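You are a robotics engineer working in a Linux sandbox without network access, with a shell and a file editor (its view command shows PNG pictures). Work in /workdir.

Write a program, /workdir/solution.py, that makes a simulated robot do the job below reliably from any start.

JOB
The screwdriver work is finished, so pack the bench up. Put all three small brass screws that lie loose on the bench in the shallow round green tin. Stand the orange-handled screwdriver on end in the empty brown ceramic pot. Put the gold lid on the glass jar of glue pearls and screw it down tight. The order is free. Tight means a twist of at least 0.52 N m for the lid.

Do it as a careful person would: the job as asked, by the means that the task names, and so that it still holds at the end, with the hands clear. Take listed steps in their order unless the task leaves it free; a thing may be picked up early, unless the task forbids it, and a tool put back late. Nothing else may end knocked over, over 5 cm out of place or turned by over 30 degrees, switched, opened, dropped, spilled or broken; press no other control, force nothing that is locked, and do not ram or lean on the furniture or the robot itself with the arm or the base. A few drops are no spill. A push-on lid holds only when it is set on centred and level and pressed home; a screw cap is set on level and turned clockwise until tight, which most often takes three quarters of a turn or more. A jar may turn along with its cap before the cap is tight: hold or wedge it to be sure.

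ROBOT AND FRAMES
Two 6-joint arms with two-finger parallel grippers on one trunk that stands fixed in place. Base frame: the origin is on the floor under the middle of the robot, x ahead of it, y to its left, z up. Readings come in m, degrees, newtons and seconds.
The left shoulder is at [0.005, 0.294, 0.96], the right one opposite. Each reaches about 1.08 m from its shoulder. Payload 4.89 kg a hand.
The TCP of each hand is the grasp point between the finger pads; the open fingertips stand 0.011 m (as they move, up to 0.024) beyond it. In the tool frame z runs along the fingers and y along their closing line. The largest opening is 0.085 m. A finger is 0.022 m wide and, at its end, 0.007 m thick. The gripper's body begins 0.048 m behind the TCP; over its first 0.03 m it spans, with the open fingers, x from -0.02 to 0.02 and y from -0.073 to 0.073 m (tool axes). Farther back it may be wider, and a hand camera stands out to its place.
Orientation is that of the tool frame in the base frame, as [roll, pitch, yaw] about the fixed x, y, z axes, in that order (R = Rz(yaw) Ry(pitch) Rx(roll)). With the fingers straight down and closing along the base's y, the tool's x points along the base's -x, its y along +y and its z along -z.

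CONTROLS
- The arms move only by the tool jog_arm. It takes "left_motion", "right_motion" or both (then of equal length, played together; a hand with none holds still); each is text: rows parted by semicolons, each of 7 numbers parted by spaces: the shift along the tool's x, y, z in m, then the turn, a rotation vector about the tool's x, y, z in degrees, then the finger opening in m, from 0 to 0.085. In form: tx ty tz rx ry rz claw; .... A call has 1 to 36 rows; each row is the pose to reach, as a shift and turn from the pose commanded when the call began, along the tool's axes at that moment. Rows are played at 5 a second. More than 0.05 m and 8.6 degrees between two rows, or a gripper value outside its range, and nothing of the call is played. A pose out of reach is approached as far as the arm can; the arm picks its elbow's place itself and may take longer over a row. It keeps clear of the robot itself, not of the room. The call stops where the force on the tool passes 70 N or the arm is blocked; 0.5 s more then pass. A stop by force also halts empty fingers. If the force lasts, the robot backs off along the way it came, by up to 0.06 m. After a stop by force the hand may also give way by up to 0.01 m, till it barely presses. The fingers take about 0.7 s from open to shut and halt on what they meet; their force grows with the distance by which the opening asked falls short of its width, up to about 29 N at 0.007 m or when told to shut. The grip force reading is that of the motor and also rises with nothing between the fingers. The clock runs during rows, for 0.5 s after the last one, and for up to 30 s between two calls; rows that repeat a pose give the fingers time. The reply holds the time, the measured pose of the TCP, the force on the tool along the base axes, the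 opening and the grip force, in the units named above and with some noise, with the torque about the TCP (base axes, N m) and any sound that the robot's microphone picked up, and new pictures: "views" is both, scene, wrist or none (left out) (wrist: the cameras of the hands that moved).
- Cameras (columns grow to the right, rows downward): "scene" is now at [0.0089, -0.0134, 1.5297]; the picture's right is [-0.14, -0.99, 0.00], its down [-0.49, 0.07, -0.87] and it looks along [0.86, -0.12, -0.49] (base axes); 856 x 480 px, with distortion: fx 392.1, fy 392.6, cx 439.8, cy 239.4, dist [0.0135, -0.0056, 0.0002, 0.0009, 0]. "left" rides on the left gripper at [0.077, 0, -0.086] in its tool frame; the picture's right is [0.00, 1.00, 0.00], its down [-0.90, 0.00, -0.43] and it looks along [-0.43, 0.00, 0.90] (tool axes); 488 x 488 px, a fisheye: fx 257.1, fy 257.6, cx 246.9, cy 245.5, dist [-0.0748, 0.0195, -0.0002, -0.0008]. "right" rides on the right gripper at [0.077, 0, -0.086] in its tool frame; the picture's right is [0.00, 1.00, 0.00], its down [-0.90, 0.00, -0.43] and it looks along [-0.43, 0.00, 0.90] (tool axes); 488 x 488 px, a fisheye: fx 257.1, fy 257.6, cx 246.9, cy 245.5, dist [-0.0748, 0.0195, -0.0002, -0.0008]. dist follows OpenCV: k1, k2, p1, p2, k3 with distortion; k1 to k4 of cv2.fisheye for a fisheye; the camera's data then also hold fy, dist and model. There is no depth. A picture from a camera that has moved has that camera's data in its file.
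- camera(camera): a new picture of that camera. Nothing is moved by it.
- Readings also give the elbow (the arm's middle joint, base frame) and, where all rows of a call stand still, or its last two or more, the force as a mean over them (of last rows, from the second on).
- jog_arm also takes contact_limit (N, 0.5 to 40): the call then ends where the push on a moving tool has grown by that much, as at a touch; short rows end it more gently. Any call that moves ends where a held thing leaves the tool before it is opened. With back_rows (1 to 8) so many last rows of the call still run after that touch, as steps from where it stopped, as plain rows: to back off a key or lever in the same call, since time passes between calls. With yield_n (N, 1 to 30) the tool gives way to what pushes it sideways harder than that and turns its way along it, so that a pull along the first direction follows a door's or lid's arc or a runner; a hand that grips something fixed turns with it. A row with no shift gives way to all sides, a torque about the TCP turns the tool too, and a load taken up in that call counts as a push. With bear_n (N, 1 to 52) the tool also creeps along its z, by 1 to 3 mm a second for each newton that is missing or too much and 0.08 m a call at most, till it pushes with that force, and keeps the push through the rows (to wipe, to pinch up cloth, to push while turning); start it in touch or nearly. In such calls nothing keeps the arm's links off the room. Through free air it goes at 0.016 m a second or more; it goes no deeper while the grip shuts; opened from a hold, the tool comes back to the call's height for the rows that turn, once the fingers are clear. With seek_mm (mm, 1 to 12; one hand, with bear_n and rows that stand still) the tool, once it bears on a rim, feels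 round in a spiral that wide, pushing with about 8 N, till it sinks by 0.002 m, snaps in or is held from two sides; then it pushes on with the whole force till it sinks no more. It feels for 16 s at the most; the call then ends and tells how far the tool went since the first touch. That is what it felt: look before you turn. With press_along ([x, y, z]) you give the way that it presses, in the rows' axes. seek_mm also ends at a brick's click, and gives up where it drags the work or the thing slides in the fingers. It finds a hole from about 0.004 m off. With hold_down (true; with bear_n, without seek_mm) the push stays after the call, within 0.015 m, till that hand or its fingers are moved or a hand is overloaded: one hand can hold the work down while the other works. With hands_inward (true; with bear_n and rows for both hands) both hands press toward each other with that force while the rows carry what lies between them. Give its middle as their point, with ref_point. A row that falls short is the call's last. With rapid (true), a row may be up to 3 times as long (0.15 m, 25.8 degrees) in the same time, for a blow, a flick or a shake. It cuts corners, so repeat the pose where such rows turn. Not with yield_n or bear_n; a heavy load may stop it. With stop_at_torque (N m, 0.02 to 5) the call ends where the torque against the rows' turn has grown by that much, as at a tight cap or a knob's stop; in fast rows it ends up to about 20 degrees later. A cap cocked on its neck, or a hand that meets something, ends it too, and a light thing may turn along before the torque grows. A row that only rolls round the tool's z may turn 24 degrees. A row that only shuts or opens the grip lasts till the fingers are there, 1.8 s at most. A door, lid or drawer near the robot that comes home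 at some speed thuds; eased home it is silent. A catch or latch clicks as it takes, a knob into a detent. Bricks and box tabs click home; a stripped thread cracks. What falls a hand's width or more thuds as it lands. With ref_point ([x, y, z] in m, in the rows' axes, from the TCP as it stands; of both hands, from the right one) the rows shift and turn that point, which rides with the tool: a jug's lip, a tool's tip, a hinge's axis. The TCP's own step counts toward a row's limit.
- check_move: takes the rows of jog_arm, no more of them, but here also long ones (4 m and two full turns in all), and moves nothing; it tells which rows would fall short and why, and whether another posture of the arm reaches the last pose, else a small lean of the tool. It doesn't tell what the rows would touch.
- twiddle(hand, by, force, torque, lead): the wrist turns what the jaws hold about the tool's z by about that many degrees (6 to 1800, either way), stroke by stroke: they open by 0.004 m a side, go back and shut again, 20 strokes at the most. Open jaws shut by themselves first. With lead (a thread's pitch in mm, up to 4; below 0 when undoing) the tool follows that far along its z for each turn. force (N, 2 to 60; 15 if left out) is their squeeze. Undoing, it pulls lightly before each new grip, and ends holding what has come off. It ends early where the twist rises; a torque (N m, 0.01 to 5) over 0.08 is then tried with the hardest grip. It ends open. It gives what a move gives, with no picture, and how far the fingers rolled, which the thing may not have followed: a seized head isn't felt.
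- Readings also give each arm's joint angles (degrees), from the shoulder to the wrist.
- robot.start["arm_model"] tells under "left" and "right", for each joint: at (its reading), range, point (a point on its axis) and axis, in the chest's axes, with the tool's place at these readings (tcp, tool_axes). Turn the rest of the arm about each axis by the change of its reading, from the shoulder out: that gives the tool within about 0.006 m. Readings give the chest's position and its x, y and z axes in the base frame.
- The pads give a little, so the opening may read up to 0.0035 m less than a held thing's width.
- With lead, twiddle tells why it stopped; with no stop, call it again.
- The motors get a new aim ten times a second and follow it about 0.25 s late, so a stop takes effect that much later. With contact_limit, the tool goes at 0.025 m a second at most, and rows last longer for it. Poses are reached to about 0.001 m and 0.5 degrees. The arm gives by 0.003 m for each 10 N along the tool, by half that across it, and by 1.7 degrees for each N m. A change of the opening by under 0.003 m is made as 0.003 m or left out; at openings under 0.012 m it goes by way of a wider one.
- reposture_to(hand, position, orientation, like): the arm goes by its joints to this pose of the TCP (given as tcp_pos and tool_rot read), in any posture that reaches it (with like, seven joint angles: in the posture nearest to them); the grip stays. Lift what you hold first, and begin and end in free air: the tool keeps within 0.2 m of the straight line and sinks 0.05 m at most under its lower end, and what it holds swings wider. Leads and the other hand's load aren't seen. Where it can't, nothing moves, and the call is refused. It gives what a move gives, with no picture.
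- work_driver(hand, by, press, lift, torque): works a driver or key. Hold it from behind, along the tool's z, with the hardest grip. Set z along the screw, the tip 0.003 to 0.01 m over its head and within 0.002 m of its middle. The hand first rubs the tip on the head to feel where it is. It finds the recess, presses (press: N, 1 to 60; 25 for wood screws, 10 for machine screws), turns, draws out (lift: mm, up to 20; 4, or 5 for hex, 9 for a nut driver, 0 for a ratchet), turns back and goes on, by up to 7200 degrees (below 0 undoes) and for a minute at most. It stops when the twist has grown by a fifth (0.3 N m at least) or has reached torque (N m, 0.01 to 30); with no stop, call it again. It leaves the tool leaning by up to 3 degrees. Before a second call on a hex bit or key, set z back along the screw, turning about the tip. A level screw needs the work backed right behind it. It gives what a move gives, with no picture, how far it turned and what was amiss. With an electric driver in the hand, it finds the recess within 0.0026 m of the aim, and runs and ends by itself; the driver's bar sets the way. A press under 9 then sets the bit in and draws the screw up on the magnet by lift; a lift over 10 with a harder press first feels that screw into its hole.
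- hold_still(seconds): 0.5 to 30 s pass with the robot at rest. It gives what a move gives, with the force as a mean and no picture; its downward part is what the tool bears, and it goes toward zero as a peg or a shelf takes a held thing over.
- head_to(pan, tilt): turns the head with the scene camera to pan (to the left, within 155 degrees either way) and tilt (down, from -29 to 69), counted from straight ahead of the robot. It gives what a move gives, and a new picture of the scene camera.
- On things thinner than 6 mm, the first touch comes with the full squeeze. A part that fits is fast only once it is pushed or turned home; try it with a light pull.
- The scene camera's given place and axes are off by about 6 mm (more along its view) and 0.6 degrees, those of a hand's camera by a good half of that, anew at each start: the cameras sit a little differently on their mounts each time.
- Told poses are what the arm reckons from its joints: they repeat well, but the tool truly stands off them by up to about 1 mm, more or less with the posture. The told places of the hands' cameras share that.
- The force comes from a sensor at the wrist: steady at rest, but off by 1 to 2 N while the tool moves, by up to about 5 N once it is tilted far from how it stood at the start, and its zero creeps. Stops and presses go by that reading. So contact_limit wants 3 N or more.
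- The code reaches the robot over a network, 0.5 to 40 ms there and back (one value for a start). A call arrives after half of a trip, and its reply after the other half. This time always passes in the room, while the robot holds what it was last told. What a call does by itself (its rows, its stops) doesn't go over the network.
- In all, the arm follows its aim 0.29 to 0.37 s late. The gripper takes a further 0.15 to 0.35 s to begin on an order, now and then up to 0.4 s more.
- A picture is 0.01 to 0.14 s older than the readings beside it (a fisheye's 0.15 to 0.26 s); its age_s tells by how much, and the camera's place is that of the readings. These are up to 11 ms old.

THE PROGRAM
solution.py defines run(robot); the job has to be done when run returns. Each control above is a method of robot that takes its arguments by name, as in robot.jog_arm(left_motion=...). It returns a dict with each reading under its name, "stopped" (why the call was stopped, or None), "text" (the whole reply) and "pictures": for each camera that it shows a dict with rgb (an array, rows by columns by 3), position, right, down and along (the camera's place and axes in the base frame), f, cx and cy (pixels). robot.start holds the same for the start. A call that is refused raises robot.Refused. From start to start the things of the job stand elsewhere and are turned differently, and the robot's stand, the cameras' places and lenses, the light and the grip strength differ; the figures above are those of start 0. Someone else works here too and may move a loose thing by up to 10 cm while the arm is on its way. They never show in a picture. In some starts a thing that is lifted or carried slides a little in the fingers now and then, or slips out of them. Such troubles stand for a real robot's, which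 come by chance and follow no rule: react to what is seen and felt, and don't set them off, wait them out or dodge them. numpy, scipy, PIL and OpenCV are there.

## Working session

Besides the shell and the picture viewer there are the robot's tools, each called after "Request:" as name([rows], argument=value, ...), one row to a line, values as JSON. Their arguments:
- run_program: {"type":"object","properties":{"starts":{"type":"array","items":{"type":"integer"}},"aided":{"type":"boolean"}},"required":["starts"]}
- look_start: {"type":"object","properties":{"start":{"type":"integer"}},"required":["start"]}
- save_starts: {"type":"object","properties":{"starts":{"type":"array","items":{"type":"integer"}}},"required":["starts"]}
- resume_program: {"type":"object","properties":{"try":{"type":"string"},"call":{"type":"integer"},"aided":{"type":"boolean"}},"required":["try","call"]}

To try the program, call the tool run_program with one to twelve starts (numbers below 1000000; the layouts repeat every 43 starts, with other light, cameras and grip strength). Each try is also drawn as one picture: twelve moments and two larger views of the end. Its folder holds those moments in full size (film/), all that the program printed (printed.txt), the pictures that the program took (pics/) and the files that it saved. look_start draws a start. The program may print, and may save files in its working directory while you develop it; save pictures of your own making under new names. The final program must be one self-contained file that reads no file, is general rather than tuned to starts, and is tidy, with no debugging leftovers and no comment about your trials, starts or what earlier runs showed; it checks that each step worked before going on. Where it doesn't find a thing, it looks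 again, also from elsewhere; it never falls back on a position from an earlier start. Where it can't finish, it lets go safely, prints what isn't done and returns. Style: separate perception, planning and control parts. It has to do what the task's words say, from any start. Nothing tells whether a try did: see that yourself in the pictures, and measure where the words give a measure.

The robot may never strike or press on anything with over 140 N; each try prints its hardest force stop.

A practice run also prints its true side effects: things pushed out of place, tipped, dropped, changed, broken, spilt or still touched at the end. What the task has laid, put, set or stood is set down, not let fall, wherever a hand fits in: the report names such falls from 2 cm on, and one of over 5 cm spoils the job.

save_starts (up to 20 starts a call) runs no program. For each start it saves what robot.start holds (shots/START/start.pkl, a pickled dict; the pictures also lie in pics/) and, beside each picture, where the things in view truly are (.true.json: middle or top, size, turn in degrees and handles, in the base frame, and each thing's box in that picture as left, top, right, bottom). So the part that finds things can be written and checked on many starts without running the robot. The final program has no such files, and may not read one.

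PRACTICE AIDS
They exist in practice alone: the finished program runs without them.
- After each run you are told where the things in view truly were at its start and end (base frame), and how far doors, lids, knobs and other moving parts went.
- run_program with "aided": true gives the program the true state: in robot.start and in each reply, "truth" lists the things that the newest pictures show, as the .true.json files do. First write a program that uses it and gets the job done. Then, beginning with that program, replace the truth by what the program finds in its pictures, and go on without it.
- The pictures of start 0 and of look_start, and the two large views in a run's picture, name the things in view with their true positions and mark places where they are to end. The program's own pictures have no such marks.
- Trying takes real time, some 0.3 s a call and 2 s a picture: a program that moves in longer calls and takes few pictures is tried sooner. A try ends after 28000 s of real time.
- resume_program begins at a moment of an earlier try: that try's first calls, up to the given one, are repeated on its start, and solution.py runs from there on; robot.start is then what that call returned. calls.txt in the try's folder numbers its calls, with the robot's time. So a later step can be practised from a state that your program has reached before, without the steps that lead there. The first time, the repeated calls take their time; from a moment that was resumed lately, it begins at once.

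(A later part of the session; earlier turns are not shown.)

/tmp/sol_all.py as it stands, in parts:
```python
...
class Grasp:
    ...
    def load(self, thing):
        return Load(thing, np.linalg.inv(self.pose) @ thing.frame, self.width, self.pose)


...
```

```bash
cd /workdir && cat > /tmp/s1.py <<'EOF'
import glob,re,numpy as np,ast
rows=[]
for f in sorted(glob.glob('/workdir/runs/02[2-9]_*/trace.txt')):
    L=open(f).read().split('\n'); ev=[]
    for l in L:
        m=re.match(r'    \d+ \d+s . jog 8 bh \(([-\d.]+) ([-\d.]+) ([-\d.]+)',l)
        if m: ev.append(('land',np.array([float(x) for x in m.groups()])))
        elif l.startswith('  -> [['): ev.append(('sense',np.array(ast.literal_eval(l[5:]))))
    tries=[]
    for i,e in enumerate(ev):
        if e[0]=='land' and i+2<len(ev)+0 and ev[i-1][0]=='sense' and ev[i+1][0]=='sense': tries.append((e[1],ev[i-1][1],ev[i+1][1],ev[i+2][1]))
    if not tries: continue
    ok=[t for t in tries if t[0][2]<0.1235]
    if not ok: continue
    seat=ok[-1][0]
    for p,free,on,after in tries:
        if p[2]<0.124: print(f.split('/')[-2],'SEAT z %.4f'%p[2],'lift dF %.1f'%(free[0][2]-after[0][2])); continue
        d=on-free; true=(seat-p)[:2]*1e3
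        def ang(L):
            T=d[1]+np.cross([0,0,-L],d[0]); h=np.cross([0,0,1],T)[:2]
            return (np.degrees(np.arctan2(h[1],h[0])-np.arctan2(true[1],true[0]))+180)%360-180, np.linalg.norm(h)
        print(f.split('/')[-2],'off',true.round(1),'z %.4f'%p[2],'dF',d[0].round(1),' '.join('%5.0f(%.2f)'%ang(L) for L in (0,0.07,0.14)),'lift dF %.1f'%(free[0][2]-after[0][2]))
EOF
python3 /tmp/s1.py
```

```text
022_start12 SEAT z 0.1214 lift dF 2.9
022_start28 off [-0.5  2.1] z 0.1270 dF [-1.1  0.   4.4]   179(0.09)   134(0.10)   110(0.16) lift dF 0.3
022_start28 SEAT z 0.1206 lift dF -0.7
022_start28 off [-0.4  2.1] z 0.1271 dF [0.1 0.  4.8]   121(0.15)   123(0.14)   125(0.14) lift dF -0.6
022_start28 SEAT z 0.1206 lift dF -0.4
022_start28 SEAT z 0.1237 lift dF 2.0
022_start28 SEAT z 0.1205 lift dF -0.2
022_start3 off [2.2 0. ] z 0.1292 dF [-0.1 -0.2  3.4]     0(0.07)   -16(0.06)   -34(0.06) lift dF 0.4
022_start3 SEAT z 0.1209 lift dF 1.8
022_start5 off [-2.8 -0.8] z 0.1291 dF [-0.5 -0.1  4.3]    88(0.04)    49(0.05)    29(0.08) lift dF 0.1
022_start5 off [-2.5  1.3] z 0.1294 dF [ 0.1 -0.7  4.2]   -47(0.11)   -42(0.06)    -6(0.02) lift dF -0.0
022_start5 off [-1.6 -0.8] z 0.1289 dF [0.2 0.  4.4]    -2(0.12)     1(0.11)     5(0.10) lift dF -0.4
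022_start5 SEAT z 0.1204 lift dF 1.5
022_start6 SEAT z 0.1215 lift dF 2.2
022_start9 off [-0.6 -3.4] z 0.1307 dF [ 0.2 -0.2  4.4]   -51(0.10)   -39(0.10)   -25(0.10) lift dF 0.1
022_start9 off [ 0.3 -2.4] z 0.1303 dF [-0.2 -0.1  4.4]    64(0.06)    50(0.05)    30(0.05) lift dF -0.2
022_start9 off [-1.4 -1.5] z 0.1303 dF [0.5 0.3 4.5]    -2(0.14)     3(0.10)    15(0.07) lift dF -0.4
022_start9 SEAT z 0.1225 lift dF 1.9
024_start28 SEAT z 0.1216 lift dF 0.2
024_start28 off [-1.3 -2.4] z 0.1241 dF [0.4 0.  3.2]    -5(0.22)     1(0.20)     8(0.19) lift dF 0.6
024_start28 SEAT z 0.1194 lift dF 2.2
025_start14 off [ 2.2 -0.8] z 0.1283 dF [-0.6  0.3  5.1]   -18(0.16)   -20(0.12)   -26(0.07) lift dF 0.4
025_start14 SEAT z 0.1199 lift dF 1.0
025_start17 SEAT z 0.1204 lift dF 2.7
025_start21 off [-2.9 -0.9] z 0.1303 dF [-0.1 -0.1  3.8]   -36(0.03)   -24(0.04)   -17(0.05) lift dF -0.2
025_start21 off [-0.7 -1.5] z 0.1305 dF [-0.2  0.5  4.2]    40(0.20)    38(0.16)    34(0.12) lift dF -0.5
025_start21 off [-0.9  0.4] z 0.1301 dF [0.2 0.2 3.2]    87(0.04)   106(0.03)   147(0.02) lift dF 0.2
025_start21 off [0.1 2. ] z 0.1303 dF [ 0.  -0.5  4.8]   -16(0.19)   -20(0.16)   -27(0.13) lift dF -0.4
025_start21 SEAT z 0.1218 lift dF 1.6
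025_start5 off [-1.6 -0.6] z 0.1290 dF [0.4 0.2 4.2]   -21(0.11)   -30(0.09)   -45(0.07) lift dF -0.2
025_start5 SEAT z 0.1210 lift dF 1.4
026_start10 SEAT z 0.1208 lift dF 2.2
026_start11 SEAT z 0.1214 lift dF 2.2
026_start13 SEAT z 0.1220 lift dF 2.3
026_start15 off [-2.6  0.3] z 0.1297 dF [-0.4 -0.2  3.8]   -15(0.05)     4(0.07)    14(0.10) lift dF 0.5
026_start15 SEAT z 0.1224 lift dF -0.4
026_start15 off [-1.1 -1.9] z 0.1286 dF [-0.3  0.3  4.1]    10(0.09)   -10(0.08)   -30(0.08) lift dF -0.3
026_start15 SEAT z 0.1212 lift dF 1.8
026_start16 off [-1.9  1.2] z 0.1286 dF [-0.  -0.1  3.5]     0(0.09)     4(0.10)     7(0.10) lift dF 0.3
026_start16 SEAT z 0.1203 lift dF 1.4
026_start18 off [ 0.2 -2. ] z 0.1293 dF [0.  0.2 3.7]    -2(0.14)    -0(0.13)     2(0.11) lift dF 0.8
026_start18 SEAT z 0.1210 lift dF 1.2
026_start19 off [-3.4 -1.7] z 0.1297 dF [0.8 1.  5. ]    17(0.28)    14(0.19)     4(0.10) lift dF -0.3
026_start19 SEAT z 0.1213 lift dF 1.3
026_start19 SEAT z 0.1215 lift dF 0.4
026_start20 off [-2.4 -2.5] z 0.1285 dF [ 0.2 -0.5  2.4]   -67(0.09)   -44(0.06)    -8(0.06) lift dF -0.1
026_start20 off [-0.4 -2.5] z 0.1281 dF [0.5 0.  2.3]   -59(0.11)   -51(0.08)   -31(0.05) lift dF 0.1
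026_start20 off [ 1.3 -2.2] z 0.1284 dF [-1.3 -0.2  2.8]    75(0.26)    80(0.17)    94(0.08) lift dF -0.9
026_start20 off [-0.2 -2.6] z 0.1274 dF [ 0.3 -0.3  1.9]   -98(0.09)   -88(0.07)   -70(0.05) lift dF -0.9
026_start20 off [ 1.9 -3.2] z 0.1283 dF [-1.2 -0.5  1.9]    84(0.22)    85(0.13)    93(0.04) lift dF -0.1
026_start20 off [-0.1 -4.1] z 0.1273 dF [-0.1 -0.2  2.4]   -65(0.08)   -61(0.09)   -59(0.10) lift dF -0.3
026_start20 off [ 1.6 -3. ] z 0.1272 dF [1.2 1.3 2.5]    12(0.17)    51(0.19)    74(0.28) lift dF -0.6
026_start20 off [ 0.3 -1.8] z 0.1258 dF [1.  0.4 2.5]   -59(0.09)   -15(0.03)    83(0.06) lift dF -0.5
026_start20 off [ 1.7 -0.5] z 0.1280 dF [1.5 0.7 1.5]  -142(0.11)    55(0.01)    41(0.13) lift dF 0.4
026_start20 off [3.1 0.5] z 0.1285 dF [-0.1 -0.1  1.8]    17(0.07)    14(0.06)    10(0.06) lift dF 0.5
026_start20 off [-2.3 -1. ] z 0.1289 dF [0.7 0.4 2.4]     2(0.19)    -2(0.13)   -11(0.08) lift dF -0.1
026_start20 SEAT z 0.1205 lift dF 2.3
026_start22 off [-0.8 -2.6] z 0.1291 dF [-0.1  0.2  3.9]   -31(0.13)   -39(0.13)   -48(0.13) lift dF 0.4
026_start22 off [ 0.6 -1.5] z 0.1290 dF [0.2 0.2 2.4]   -10(0.05)     8(0.04)    30(0.04) lift dF 1.4
026_start22 SEAT z 0.1210 lift dF -0.4
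026_start7 SEAT z 0.1230 lift dF 2.4
026_start8 SEAT z 0.1216 lift dF 1.9
```

```bash
cd /workdir && for r in 026_start22 026_start19 026_start15 025_start14; do echo == $r; awk '/-> \[\[/{printf "   %s\n",$0} / bh \(/{print} /jog 1[0-9] c .*w0.057/{print} /jog [3-9] c .*w0.057/{print}' runs/$r/trace.txt | cut -c1-110; done
```

```text
== 026_start22
     -> [[0.25, -0.05, 0.12], [-0.03, 0.01, -0.01]]
    173 523s l jog 15 c (0.6995 0.1820 0.1293 h-80 l0 r0) w0.0573 [0.2, 0.0, 0.6] g32 Tz -0.02 stopped in row 
    174 525s l jog 8 bh (0.6996 0.1822 0.1291 h-80 l0 r0) w0.0573 [0.0, 0.6, 4.1] g32 Tz -0.03 
     -> [[0.12, 0.2, 4.0], [-0.12, 0.11, -0.02]]
     -> [[0.0, -0.2, -0.32], [0.01, 0.01, -0.02]]
     -> [[0.08, -0.2, -0.55], [0.02, 0.03, -0.02]]
    189 540s l jog 15 c (0.6981 0.1811 0.1292 h-80 l0 r0) w0.0573 [-0.2, 0.0, 0.3] g32 Tz -0.02 stopped in row
    190 543s l jog 8 bh (0.6982 0.1811 0.1290 h-80 l0 r0) w0.0573 [-0.6, -0.1, 3.8] g32 Tz -0.02 
     -> [[0.25, -0.03, 1.9], [-0.03, 0.02, -0.01]]
     -> [[-0.23, -0.03, -1.98], [-0.01, 0.0, -0.02]]
    200 554s l jog 5 c (0.6984 0.1808 0.1258 h-80 l0 r0) w0.0573 [-0.1, 0.0, -1.7] g31 Tz -0.01 
     -> [[0.03, -0.05, -2.32], [-0.02, 0.04, -0.01]]
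    206 561s l jog 15 c (0.6986 0.1794 0.1211 h-80 l0 r0) w0.0573 [0.0, 0.2, -1.7] g31 Tz 0.01 stopped in row 
    207 563s l jog 8 bh (0.6988 0.1796 0.1210 h-80 l0 r0) w0.0573 [0.4, 0.6, 2.7] g32 Tz 0.0 
     -> [[0.22, 0.68, 2.62], [-0.09, 0.06, 0.0]]
     -> [[0.05, 0.08, -1.9], [-0.04, 0.04, 0.0]]
    217 574s l jog 6 c (0.6988 0.1792 0.1208 h-80 l0 r0) w0.0573 [0.1, 0.1, -1.7] g31 Tz -0.04 stopped in row 
== 026_start19
     -> [[-0.42, -0.48, -0.68], [0.07, -0.05, 0.01]]
    100 267s l jog 15 c (0.6933 0.3009 0.1298 h-60 l0 r0) w0.0576 [0.2, 0.5, 0.9] g38 Tz 0.01 stopped in row 4
    101 269s l jog 8 bh (0.6933 0.3008 0.1297 h-60 l0 r0) w0.0576 [0.3, 0.6, 4.2] g37 Tz 0.01 
     -> [[0.4, 0.52, 4.3], [-0.12, 0.15, 0.02]]
     -> [[0.32, -0.18, -0.4], [0.03, 0.04, 0.01]]
     -> [[-0.48, -0.55, -0.28], [0.08, -0.06, -0.02]]
    116 285s l jog 15 c (0.6916 0.2992 0.1214 h-60 l0 r0) w0.0576 [-0.3, -0.7, 0.6] g38 Tz 0.01 stopped in row
    117 288s l jog 8 bh (0.6914 0.2990 0.1213 h-60 l0 r0) w0.0576 [-0.6, -0.9, 4.0] g38 Tz 0.02 
     -> [[-0.48, -0.95, 3.92], [0.08, 0.03, 0.02]]
     -> [[0.02, -0.2, -1.58], [0.06, 0.0, 0.02]]
     -> [[-0.08, 0.0, -2.4], [0.0, 0.0, 0.0]]
    133 305s l jog 15 c (0.6896 0.2991 0.1217 h-60 l0 r0) w0.0576 [0.5, -0.3, -2.0] g38 Tz 0.0 stopped in row 
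    134 307s l jog 8 bh (0.6899 0.2991 0.1215 h-60 l0 r0) w0.0576 [0.5, -0.5, 2.6] g37 Tz 0.01 
     -> [[0.57, -0.57, 2.3], [0.11, 0.1, 0.01]]
     -> [[-0.12, -0.5, -2.75], [0.09, -0.02, 0.01]]
    144 318s l jog 6 c (0.6899 0.2992 0.1217 h-60 l0 r0) w0.0576 [0.4, -0.4, -2.2] g38 Tz 0.01 stopped in row 
== 026_start15
     -> [[0.38, -0.15, 0.35], [0.04, 0.05, 0.0]]
    90 240s l jog 15 c (0.7760 0.1233 0.1298 h-70 l0 r0) w0.0577 [-0.1, -0.3, 0.5] g31 Tz -0.01 stopped in row
    91 242s l jog 8 bh (0.7758 0.1232 0.1297 h-70 l0 r0) w0.0577 [0.1, -0.6, 4.4] g30 Tz -0.01 
     -> [[0.03, -0.38, 4.2], [0.06, 0.1, -0.01]]
     -> [[-0.28, -0.55, -0.18], [0.1, -0.04, -0.02]]
     -> [[-0.02, -0.25, -0.22], [0.04, -0.0, -0.01]]
    106 258s l jog 15 c (0.7736 0.1244 0.1293 h-70 l1 r0) w0.0577 [0.0, -0.4, -0.2] g31 Tz 0.0 stopped in row 
    107 260s l jog 8 bh (0.7737 0.1239 0.1224 h-70 l0 r0) w0.0577 [-0.2, -0.6, 4.0] g31 Tz 0.0 
     -> [[-0.25, -0.3, 4.22], [0.12, -0.02, 0.0]]
     -> [[0.25, -0.5, 0.22], [0.05, 0.02, -0.02]]
     -> [[-0.18, -0.38, 0.02], [0.06, -0.02, -0.01]]
    122 275s l jog 15 c (0.7744 0.1254 0.1288 h-70 l0 r0) w0.0577 [-0.3, -0.4, 1.3] g30 Tz -0.02 stopped in ro
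    123 278s l jog 8 bh (0.7743 0.1254 0.1286 h-70 l0 r0) w0.0577 [-0.3, -0.4, 4.4] g30 Tz -0.02 
     -> [[-0.48, -0.1, 4.07], [-0.02, 0.01, -0.02]]
     -> [[-0.05, -0.48, 0.35], [0.08, -0.01, -0.01]]
     -> [[-0.32, -0.52, -0.2], [0.09, -0.04, 0.0]]
    139 295s l jog 15 c (0.7732 0.1243 0.1214 h-70 l1 r0) w0.0577 [0.1, -0.4, -1.5] g31 Tz 0.01 stopped in row
    140 297s l jog 8 bh (0.7732 0.1235 0.1212 h-70 l1 r0) w0.0577 [1.2, -0.8, 4.6] g30 Tz -0.01 
     -> [[0.02, -1.2, 3.85], [0.01, -0.02, -0.0]]
     -> [[-0.32, -0.25, -1.95], [0.04, -0.05, 0.0]]
    150 308s l jog 5 c (0.7729 0.1234 0.1211 h-70 l0 r0) w0.0577 [0.1, -0.5, 0.3] g31 Tz 0.0 stopped in row 5 
== 025_start14
     -> [[0.22, -0.62, -0.82], [0.1, 0.03, 0.02]]
    116 334s l jog 15 c (0.7364 0.0668 0.1283 h-70 l0 r0) w0.0575 [0.4, -0.6, 0.4] g39 Tz 0.01 stopped in row 
    117 336s l jog 8 bh (0.7369 0.0675 0.1283 h-70 l0 r0) w0.0575 [0.6, -0.5, 3.0] g38 Tz 0.02 
     -> [[-0.35, -0.28, 4.32], [-0.0, -0.1, 0.01]]
     -> [[0.25, -0.3, -1.18], [0.06, 0.04, 0.0]]
     -> [[0.18, 0.25, -1.75], [-0.03, 0.03, 0.0]]
    132 352s l jog 15 c (0.7390 0.0667 0.1199 h-70 l0 r0) w0.0575 [0.3, -1.1, -0.5] g38 Tz 0.0 stopped in row 
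    133 355s l jog 8 bh (0.7391 0.0667 0.1199 h-70 l0 r0) w0.0575 [1.1, -1.0, 3.9] g39 Tz 0.0 
     -> [[1.2, -0.57, 3.62], [0.08, 0.11, -0.0]]
     -> [[0.77, -0.85, -2.75], [0.12, 0.12, -0.01]]
    143 366s l jog 5 c (0.7389 0.0666 0.1201 h-70 l0 r0) w0.0575 [0.8, -0.2, -0.3] g39 Tz 0.01 stopped in row 
```

```bash
cd /workdir && cat > /tmp/w2.py <<'EOF'
import pickle,sys
L=pickle.load(open(f'/workdir/runs/{sys.argv[1]}/log.pkl','rb'))['log']; seen=[]
for k,(n,side,r,R) in enumerate(L):
    for t in r.get('truth',[]):
        if 'capstan' in t['name']:
            c=t['centre']
            if not any(max(abs(a-b) for a,b in zip(c,p))<0.004 for p in seen): seen.append(c); print('  pic',k,'call',n,c,'yaw',t['yaw'],'tilt',t['tilt'])
EOF
for r in 026_start22 026_start20 015_start2 024_start28; do echo $r; python3 /tmp/w2.py $r; done
```

```text
026_start22
  pic 0 call 3 [0.663, 0.041, 0.94] yaw -155.0 tilt 0
  pic 0 call 3 [0.794, -0.281, 0.94] yaw -89.0 tilt 0
  pic 2 call 7 [0.83, 0.039, 0.94] yaw 13.0 tilt 0
  pic 11 call 40 [0.811, -0.12, 0.939] yaw -135.0 tilt 62
  pic 22 call 75 [0.856, -0.331, 0.94] yaw -168.0 tilt 9
  pic 33 call 106 [0.843, -0.403, 0.974] yaw 176.0 tilt 17
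  pic 34 call 112 [0.794, -0.404, 0.944] yaw 175.0 tilt 27
  pic 36 call 123 [0.723, -0.358, 0.975] yaw -35.0 tilt 53
  pic 37 call 129 [0.76, -0.39, 0.944] yaw -34.0 tilt 45
  pic 39 call 141 [0.741, -0.46, 0.975] yaw 57.0 tilt 1
  pic 40 call 147 [0.768, -0.416, 0.944] yaw 56.0 tilt 9
026_start20
  pic 0 call 3 [0.678, -0.267, 0.94] yaw 132.0 tilt 0
  pic 0 call 3 [0.647, -0.051, 0.94] yaw -151.0 tilt 0
  pic 0 call 3 [0.597, 0.013, 0.94] yaw 111.0 tilt 0
  pic 11 call 38 [0.696, -0.247, 0.949] yaw 60.0 tilt 88
  pic 22 call 69 [0.819, -0.1, 0.975] yaw -158.0 tilt 1
  pic 23 call 75 [0.772, -0.117, 0.944] yaw -158.0 tilt 9
  pic 25 call 86 [0.784, -0.101, 0.975] yaw 42.0 tilt 11
  pic 26 call 92 [0.77, -0.111, 0.943] yaw -163.0 tilt 62
  pic 26 call 92 [0.745, -0.133, 0.944] yaw 42.0 tilt 9
015_start2
  pic 0 call 3 [0.761, -0.144, 0.94] yaw 81.0 tilt 0
  pic 1 call 5 [0.888, -0.135, 0.94] yaw -85.0 tilt 0
  pic 2 call 7 [0.97, -0.281, 0.94] yaw -95.0 tilt 0
  pic 11 call 33 [0.879, -0.105, 0.938] yaw 52.0 tilt 115
  pic 22 call 62 [0.726, -0.404, 0.973] yaw -69.0 tilt 5
  pic 23 call 68 [0.727, -0.424, 0.944] yaw -70.0 tilt 9
  pic 26 call 83 [0.744, -0.454, 0.944] yaw 120.0 tilt 9
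  pic 28 call 92 [0.761, -0.418, 0.972] yaw 46.0 tilt 122
  pic 29 call 98 [0.722, -0.449, 0.942] yaw 53.0 tilt 98
024_start28
  pic 0 call 3 [0.804, -0.144, 0.94] yaw -119.0 tilt 0
  pic 0 call 3 [0.834, 0.066, 0.94] yaw -75.0 tilt 0
  pic 1 call 5 [1.03, -0.04, 0.94] yaw 71.0 tilt 0
  pic 11 call 39 [0.834, 0.054, 0.94] yaw -52.0 tilt 9
  pic 22 call 70 [0.762, -0.296, 0.974] yaw -160.0 tilt 15
  pic 23 call 76 [0.715, -0.313, 0.944] yaw -160.0 tilt 9
  pic 25 call 87 [0.643, -0.283, 0.974] yaw -44.0 tilt 7
  pic 26 call 94 [0.686, -0.307, 0.944] yaw -45.0 tilt 9
  pic 42 call 156 [0.736, -0.307, 0.974] yaw -81.0 tilt 11
  pic 43 call 162 [0.7, -0.321, 0.944] yaw -82.0 tilt 9
  pic 43 call 162 [0.683, -0.302, 0.944] yaw -47.0 tilt 9
```

```bash
cd /workdir && wc -l src/*.py && cat src/00_head.py src/10_geometry.py src/15_shapes.py
```

```text
   17 src/00_head.py
  127 src/10_geometry.py
   41 src/15_shapes.py
  148 src/20_view.py
   60 src/21_calib.py
  219 src/22_kinds.py
  201 src/24_bench.py
  114 src/30_arm.py
  144 src/38_grasps.py
  243 src/40_planner.py
  183 src/50_control.py
  282 src/60_worker.py
  121 src/70_job.py
 1900 total
"""Packs up the bench: screws into the tin, screwdriver into the pot, lid tight on the glue jar.

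The file has five parts: geometry, perception (pictures to a model of the bench), planning (that
model to reachable, collision-free poses), control (poses to robot calls) and the job itself.
Lengths are in metres, angles in degrees, positions in the robot's base frame.
"""
import copy
import itertools
import math
from collections import Counter, defaultdict
from dataclasses import dataclass, replace

import cv2
import numpy as np
from scipy import ndimage, optimize
from scipy.spatial.transform import Rotation


# ======================================================================================
# Geometry
# ======================================================================================

FORWARD, LEFT, UP = np.eye(3)


class Trouble(Exception):
    """A step did not work out; the job puts itself in order and tries again."""


class OutOfReach(Trouble):
    """No hand can do what a step needs."""


class OutOfSight(Trouble):
    """A thing does not show where it was expected."""


def unit(vector):
    return np.asarray(vector, float) / np.linalg.norm(vector)


def wrap(angle):
    return (angle + 180.0) % 360.0 - 180.0


def direction(heading):
    """Level unit vector(s) at the given heading(s)."""
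    angle = np.radians(heading)
    return np.stack([np.cos(angle), np.sin(angle), np.zeros_like(angle)], axis=-1)


def heading_of(vector):
    return math.degrees(math.atan2(vector[1], vector[0]))


def apart(a, b):
    """Level distance between two points."""
    return math.hypot(a[0] - b[0], a[1] - b[1])


def at_height(point, z):
    return np.array([point[0], point[1], z])


def turn(axis, angle):
    return Rotation.from_rotvec(unit(axis) * angle, degrees=True).as_matrix()


def tool_axes(heading, lean=0.0, roll=0.0):
    """Fingers down, closing across `heading`, the camera on the side that faces away from it.

    `lean` swings the fingers toward the heading, `roll` swings them to its left.
    """
    angles = np.stack(np.broadcast_arrays(180.0 - roll, lean, heading + 180.0), axis=-1)
    return Rotation.from_euler("xyz", angles, degrees=True).as_matrix()


def make_pose(position, axes):
    """One pose, or a stack of them."""
    position = np.asarray(position, float)
    pose = np.zeros(np.broadcast_shapes(position.shape[:-1], axes.shape[:-2]) + (4, 4))
    pose[..., :3, :3], pose[..., :3, 3], pose[..., 3, 3] = axes, position, 1.0
    return pose


def level_pose(position, heading):
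    return make_pose(position, turn(UP, heading))


def pose_holding(point, axes, local):
    """The pose with these axes that brings the tool-frame point `local` to `point`."""
    return make_pose(point - np.einsum("...ij,...j->...i", axes, local), axes)


def shifted(pose, shift):
    return make_pose(pose[..., :3, 3] + shift, pose[..., :3, :3])


def backed(pose, distance):
    """The pose drawn back along its own z."""
    return shifted(pose, -distance * pose[..., :3, 2])


def rolled(pose, angle):
    """The pose turned about its own z: clockwise from above when the fingers point down."""
    return make_pose(pose[:3, 3], pose[:3, :3] @ turn(UP, angle))


def roll_between(a, b):
    """How far pose `b` is rolled from pose `a`."""
    return heading_of(a[:3, :3].T @ b[:3, 0])


def transform(pose, points):
    return np.asarray(points) @ np.swapaxes(pose[..., :3, :3], -1, -2) + pose[..., None, :3, 3]


def combinations_of(*choices):
    """All combinations of the choices, as one flat array for each of them."""
    return [values.ravel() for values in np.meshgrid(*map(np.asarray, choices), indexing="ij")]


def pose_gap(a, b):
    """Distance and angle between two poses."""
    cosine = (np.trace(a[:3, :3].T @ b[:3, :3]) - 1) / 2
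    return np.linalg.norm(b[:3, 3] - a[:3, 3]), math.degrees(math.acos(np.clip(cosine, -1, 1)))


def straight(start, end, step=0.03, swing=6.0):
    """Evenly spaced poses on the straight way from `start` (left out) to `end`."""
    length, angle = pose_gap(start, end)
    count = max(1, math.ceil(length / step), math.ceil(angle / swing))
    share = np.arange(1, count + 1)[:, None] / count
    rotation = Rotation.from_matrix(start[:3, :3].T @ end[:3, :3]).as_rotvec()
    poses = np.tile(np.eye(4), (count, 1, 1))
    poses[:, :3, :3] = start[:3, :3] @ Rotation.from_rotvec(share * rotation).as_matrix()
    poses[:, :3, 3] = start[:3, 3] + share * (end[:3, 3] - start[:3, 3])
    return poses


def balls_along(start, end, radius, count):
    """Rows of (x, y, z, radius) for balls strung from `start` to `end`."""
    return np.column_stack([np.linspace(start, end, count), np.full(count, radius)])



OPEN = 0.085
CAMERA_PLACE = np.array([0.077, 0.0, -0.086])
CAMERA_AXES = np.column_stack([LEFT, unit([-0.90, 0.0, -0.43]), unit([-0.43, 0.0, 0.90])])
IMAGE_CIRCLE = 264


def fingertip(opening):
    """How far the fingertips stand beyond the TCP; they advance as the fingers close."""
    return float(np.interp(opening, [0.015, 0.03, 0.045, 0.058, 0.07, 0.085],
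                           [0.0242, 0.0234, 0.0215, 0.0191, 0.0157, 0.0107]))


def finger_balls(opening):
    """The two pads and their backing, as balls in the tool frame."""
    tip, half = fingertip(opening), opening / 2
    parts = []
    for side in (-1, 1):
        pad, back = side * (half + 0.0035), side * (half + 0.007)
        for x in (-0.0075, 0.0, 0.0075):
            parts.append(balls_along([x, pad, tip - 0.0035], [x, pad, tip - 0.012], 0.0037, 2))
        for x in (-0.0045, 0.0045):
            parts.append(balls_along([x, back, tip - 0.012], [x, back, tip - 0.034], 0.007, 4))
    return np.vstack(parts)


def hand_balls(opening):
    """Linkages, body and camera, as balls in the tool frame."""
    tip, half = fingertip(opening), opening / 2
    parts = [balls_along([0, 0, -0.11], [0, 0, -0.20], 0.042, 5),
             balls_along([0.035, 0, -0.105], [0.06, 0, -0.10], 0.013, 2),
             [[0, 0, -0.08, 0.031], [-0.032, 0, -0.095, 0.02], [0.081, 0, -0.096, 0.023]]]
    for side in (-1, 1):
        parts.append([[0, side * 0.02, -0.066, 0.019], [0, side * 0.022, -0.09, 0.023]])
        for x in (-0.007, 0.007):
            parts.append(balls_along([x, side * (half + 0.02), tip - 0.05],
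                                     [x, side * (0.054 + 0.1 * half), -0.074 - 0.3 * half], 0.012, 4))
            parts.append(balls_along([x, side * (half + 0.008), tip - 0.046],
                                     [x, side * 0.02, -0.06], 0.011, 3))
    return np.vstack(parts)
```

```bash
cd /workdir && cat src/20_view.py src/21_calib.py
```

```text
# ======================================================================================
# Perception
# ======================================================================================

ROUGH_BENCH_HEIGHT = 0.935
TIN_FLOOR = 0.004
POT_FLOOR = 0.006
SCREW_AREA = 0.00014
MOVED_BY_AT_MOST = 0.11


def ramp(values, low, high):
    return np.clip((values - low) / (high - low), 0.0, 1.0).astype(np.float32)


def blur(image, sigma):
    return cv2.GaussianBlur(image.astype(np.float32), (0, 0), sigma)


def shrink(mask, cells):
    return cv2.erode(mask.astype(np.uint8), np.ones((2 * cells + 1,) * 2, np.uint8)) > 0


def peak(score):
    """Index of the largest value, to a fraction of a cell, and that value."""
    top = np.array(np.unravel_index(np.argmax(score), score.shape))
    index = top.astype(float)
    for axis, step in enumerate(np.eye(2, dtype=int)):
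        if 0 < top[axis] < score.shape[axis] - 1:
            before, at, after = (score[tuple(top + k * step)] for k in (-1, 0, 1))
            index[axis] += 0.5 * (after - before) / (2 * at - before - after + 1e-9)
    return index, float(score[tuple(top)])


@dataclass(frozen=True)
class Grid:
    """A level raster over the bench: rows run along x, columns along y."""
    corner: tuple
    shape: tuple
    cell: float

    @classmethod
    def between(cls, low, high, cell):
        return cls((low[0], low[1]), tuple(round((high[i] - low[i]) / cell) + 1 for i in (0, 1)), cell)

    @classmethod
    def around(cls, point, radius, cell):
        return cls.between(np.subtract(point[:2], radius), np.add(point[:2], radius), cell)

    def with_cell(self, cell):
        return Grid.between(self.corner, self.place(np.subtract(self.shape, 1), 0.0), cell)

    def place(self, index, z):
        level = np.asarray(index, float) * self.cell + self.corner
        return np.concatenate([level, np.full(level.shape[:-1] + (1,), z)], axis=-1)

    def index(self, points):
        return (np.asarray(points)[..., :2] - self.corner) / self.cell

    def points(self, z):
        return self.place(np.moveaxis(np.indices(self.shape), 0, -1), z)


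class Lens:
    """A hand camera's fisheye optics, and how its true mount differs from the told one."""

    def __init__(self, picture):
        self.focal = np.array([picture["f"], picture["fy"]])
        self.centre = np.array([picture["cx"], picture["cy"]])
        self.bend = [*picture["dist"][3::-1], 1.0]
        self.mount = np.zeros(6)

    def _spread(self, angle):
        return angle * np.polyval(self.bend, angle ** 2)

    def pixels(self, local):
        aside = np.hypot(local[..., 0], local[..., 1]) + 1e-9
        scale = self._spread(np.arctan2(aside, local[..., 2])) / aside
        return local[..., :2] * scale[..., None] * self.focal + self.centre

    def rays(self, pixels):
        flat = (np.asarray(pixels, float) - self.centre) / self.focal
        spread, angles = np.linalg.norm(flat, axis=-1, keepdims=True) + 1e-9, np.linspace(0, 1.2, 400)
        angle = np.interp(spread, self._spread(angles), angles)
        return np.concatenate([flat / spread * np.sin(angle), np.cos(angle)], axis=-1)


class View:
    """One picture, with the parts masked out that show the robot's own hand.

    Three of its tones are log ratios to the bench's colour, which takes out exposure and colour
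    cast: lighter, redder (red over green) and yellower (green over blue). The fourth marks glare.
    """

    def __init__(self, picture, lens, opening):
        self.lens = lens
        self.told = make_pose(picture["position"], np.column_stack(
            [picture["right"], picture["down"], picture["along"]]))
        red, green, blue = np.moveaxis(np.log(picture["rgb"].astype(np.float32) + 8.0), -1, 0)
        self.clear = np.ones(red.shape, np.uint8)
        self._mask_hand(opening)
        tones = np.dstack([(red + green + blue) / 3, red - green, green - blue])
        wooden = (self.clear > 0) & (red > green + 0.04) & (green > blue + 0.08) & (green > math.log(55))
        tones -= np.median(tones[wooden if wooden.any() else self.clear > 0], axis=0)
        self.tones = np.dstack([tones, ramp(np.minimum(red, green), math.log(235), math.log(252))])

    def _mask_hand(self, opening):
        rows, columns = np.indices(self.clear.shape)
        self.clear[np.hypot(columns - self.lens.centre[0], rows - self.lens.centre[1]) > IMAGE_CIRCLE] = 0
        balls = np.vstack([finger_balls(opening), hand_balls(opening)])
        local = (balls[:, :3] - CAMERA_PLACE) @ CAMERA_AXES
        for centre, radius in zip(local, balls[:, 3]):
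            distance = np.linalg.norm(centre)
            if centre[2] > 0.4 * distance and distance > 2 * radius:
                size = self.lens.focal[0] * math.asin((radius + 0.002) / distance)
                cv2.circle(self.clear, tuple(int(v) for v in self.lens.pixels(centre)), int(size), 0, -1)

    def without(self, outlines):
        """The view with bodies masked out as well, each given by points on its outline."""
        view = copy.copy(self)
        view.clear = self.clear.copy()
        for outline in outlines:
            if np.all((outline - self.pose[:3, 3]) @ self.pose[:3, 2] > 0):
                cv2.fillConvexPoly(view.clear, cv2.convexHull(self.pixels(outline).round().astype(np.int32)), 0)
        return view

    @property
    def pose(self):
        mount = self.lens.mount
        return self.told @ make_pose(mount[:3], Rotation.from_rotvec(mount[3:]).as_matrix())

    def pixels(self, points):
        pose = self.pose
        return self.lens.pixels((points - pose[:3, 3]) @ pose[:3, :3])

    def sample(self, points):
        """The tones seen at a two-dimensional array of points, and which of them are in sight."""
        where = self.pixels(points).astype(np.float32)
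        return (cv2.remap(self.tones, where, None, cv2.INTER_LINEAR, borderMode=cv2.BORDER_REPLICATE),
                cv2.remap(self.clear, where, None, cv2.INTER_NEAREST) > 0)

    def trust(self, points):
        """How much this view counts at the points: most where it looks steeply and from near by."""
        sight = self.pose[:3, 3] - points
        distance = np.linalg.norm(sight, axis=-1)
        return (np.maximum(sight[..., 2], 0.0) / distance) ** 3 * (0.25 / distance) ** 2


def match_specks(views, grid, level, half=10, reach=14):
    """Specks of the bench top that show in two views: the views' numbers and the specks' rays."""
    points, plans = grid.points(level), []
    for view in views:
        tones, seen = view.sample(points)
        grey, eye = tones[..., 0], view.pose[:3, 3]
        seen &= np.linalg.norm(points - eye, axis=-1) < 1.5 * (eye[2] - level)
        calm = shrink(seen & (np.abs(blur(grey, 3) - blur(grey, 12)) < 0.12), half)
        plans.append((blur(grey, 1) - blur(grey, 5), calm))
    numbers, rays, size = [], [], half + reach
    for pair in itertools.combinations(range(len(views)), 2):
        (first, calm), (second, also_calm) = (plans[number] for number in pair)
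        usable = np.pad((calm & also_calm)[size:-size, size:-size], size).astype(np.uint8)
        corners = cv2.goodFeaturesToTrack(first, 60, 0.03, 12, mask=usable, blockSize=5)
        for column, row in [] if corners is None else corners[:, 0].astype(int):
            index, likeness = peak(cv2.matchTemplate(
                second[row - size:row + size + 1, column - size:column + size + 1],
                first[row - half:row + half + 1, column - half:column + half + 1], cv2.TM_CCOEFF_NORMED))
            if likeness > 0.7:
                places = grid.place([(row, column), index - reach + (row, column)], level)
                numbers.append(pair)
                rays.append([(place - views[number].pose[:3, 3]) @ views[number].pose[:3, :3]
                             for number, place in zip(pair, places)])
    return np.array(numbers, int).reshape(-1, 2), np.array(rays).reshape(-1, 2, 3)


def calibrate(views, grid, level):
    """Corrects the cameras' mounts until the views agree on the specks; returns the bench's height.

    Each view may also stand off by a little on its own, as the arm does from posture to posture.
    """
    numbers, rays = match_specks(views, grid, level)
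    lenses = list(dict.fromkeys(view.lens for view in views))
    owner = [lenses.index(view.lens) for view in views]
    told = np.array([view.told for view in views])
    spread = np.concatenate([[0.001], np.tile([0.003] * 3 + [0.005] * 3, len(lenses)),
                             np.full(3 * len(views), 0.0005)])

    def unpack(guess):
        rise, mounts, offsets = np.split(guess * spread, [1, 1 + 6 * len(lenses)])
        return level + rise[0], mounts.reshape(-1, 6), offsets.reshape(-1, 3)

    def gaps(guess):
        height, mounts, offsets = unpack(guess)
        eyes = told[:, :3, 3] + np.einsum("vij,vj->vi", told[:, :3, :3], mounts[owner, :3]) + offsets
        axes = told[:, :3, :3] @ Rotation.from_rotvec(mounts[owner, 3:]).as_matrix()
        sight = np.einsum("mkij,mkj->mki", axes[numbers], rays)
        hits = eyes[numbers] + sight * (height - eyes[numbers][..., 2:]) / sight[..., 2:]
        return hits[:, 0, :2] - hits[:, 1, :2]

    guess = np.zeros(len(spread))
    for tolerance in (0.008, 0.004, 0.002, 0.001, 0.0007, 0.0007):
        weights = 1 / (1 + np.sum(gaps(guess) ** 2, axis=1, keepdims=True) / tolerance ** 2) / 0.0005
        guess = optimize.least_squares(lambda x: np.concatenate([(gaps(x) * weights).ravel(), x]), guess).x
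    height, mounts, _ = unpack(guess)
    for lens, mount in zip(lenses, mounts):
        lens.mount = mount
    return height
```

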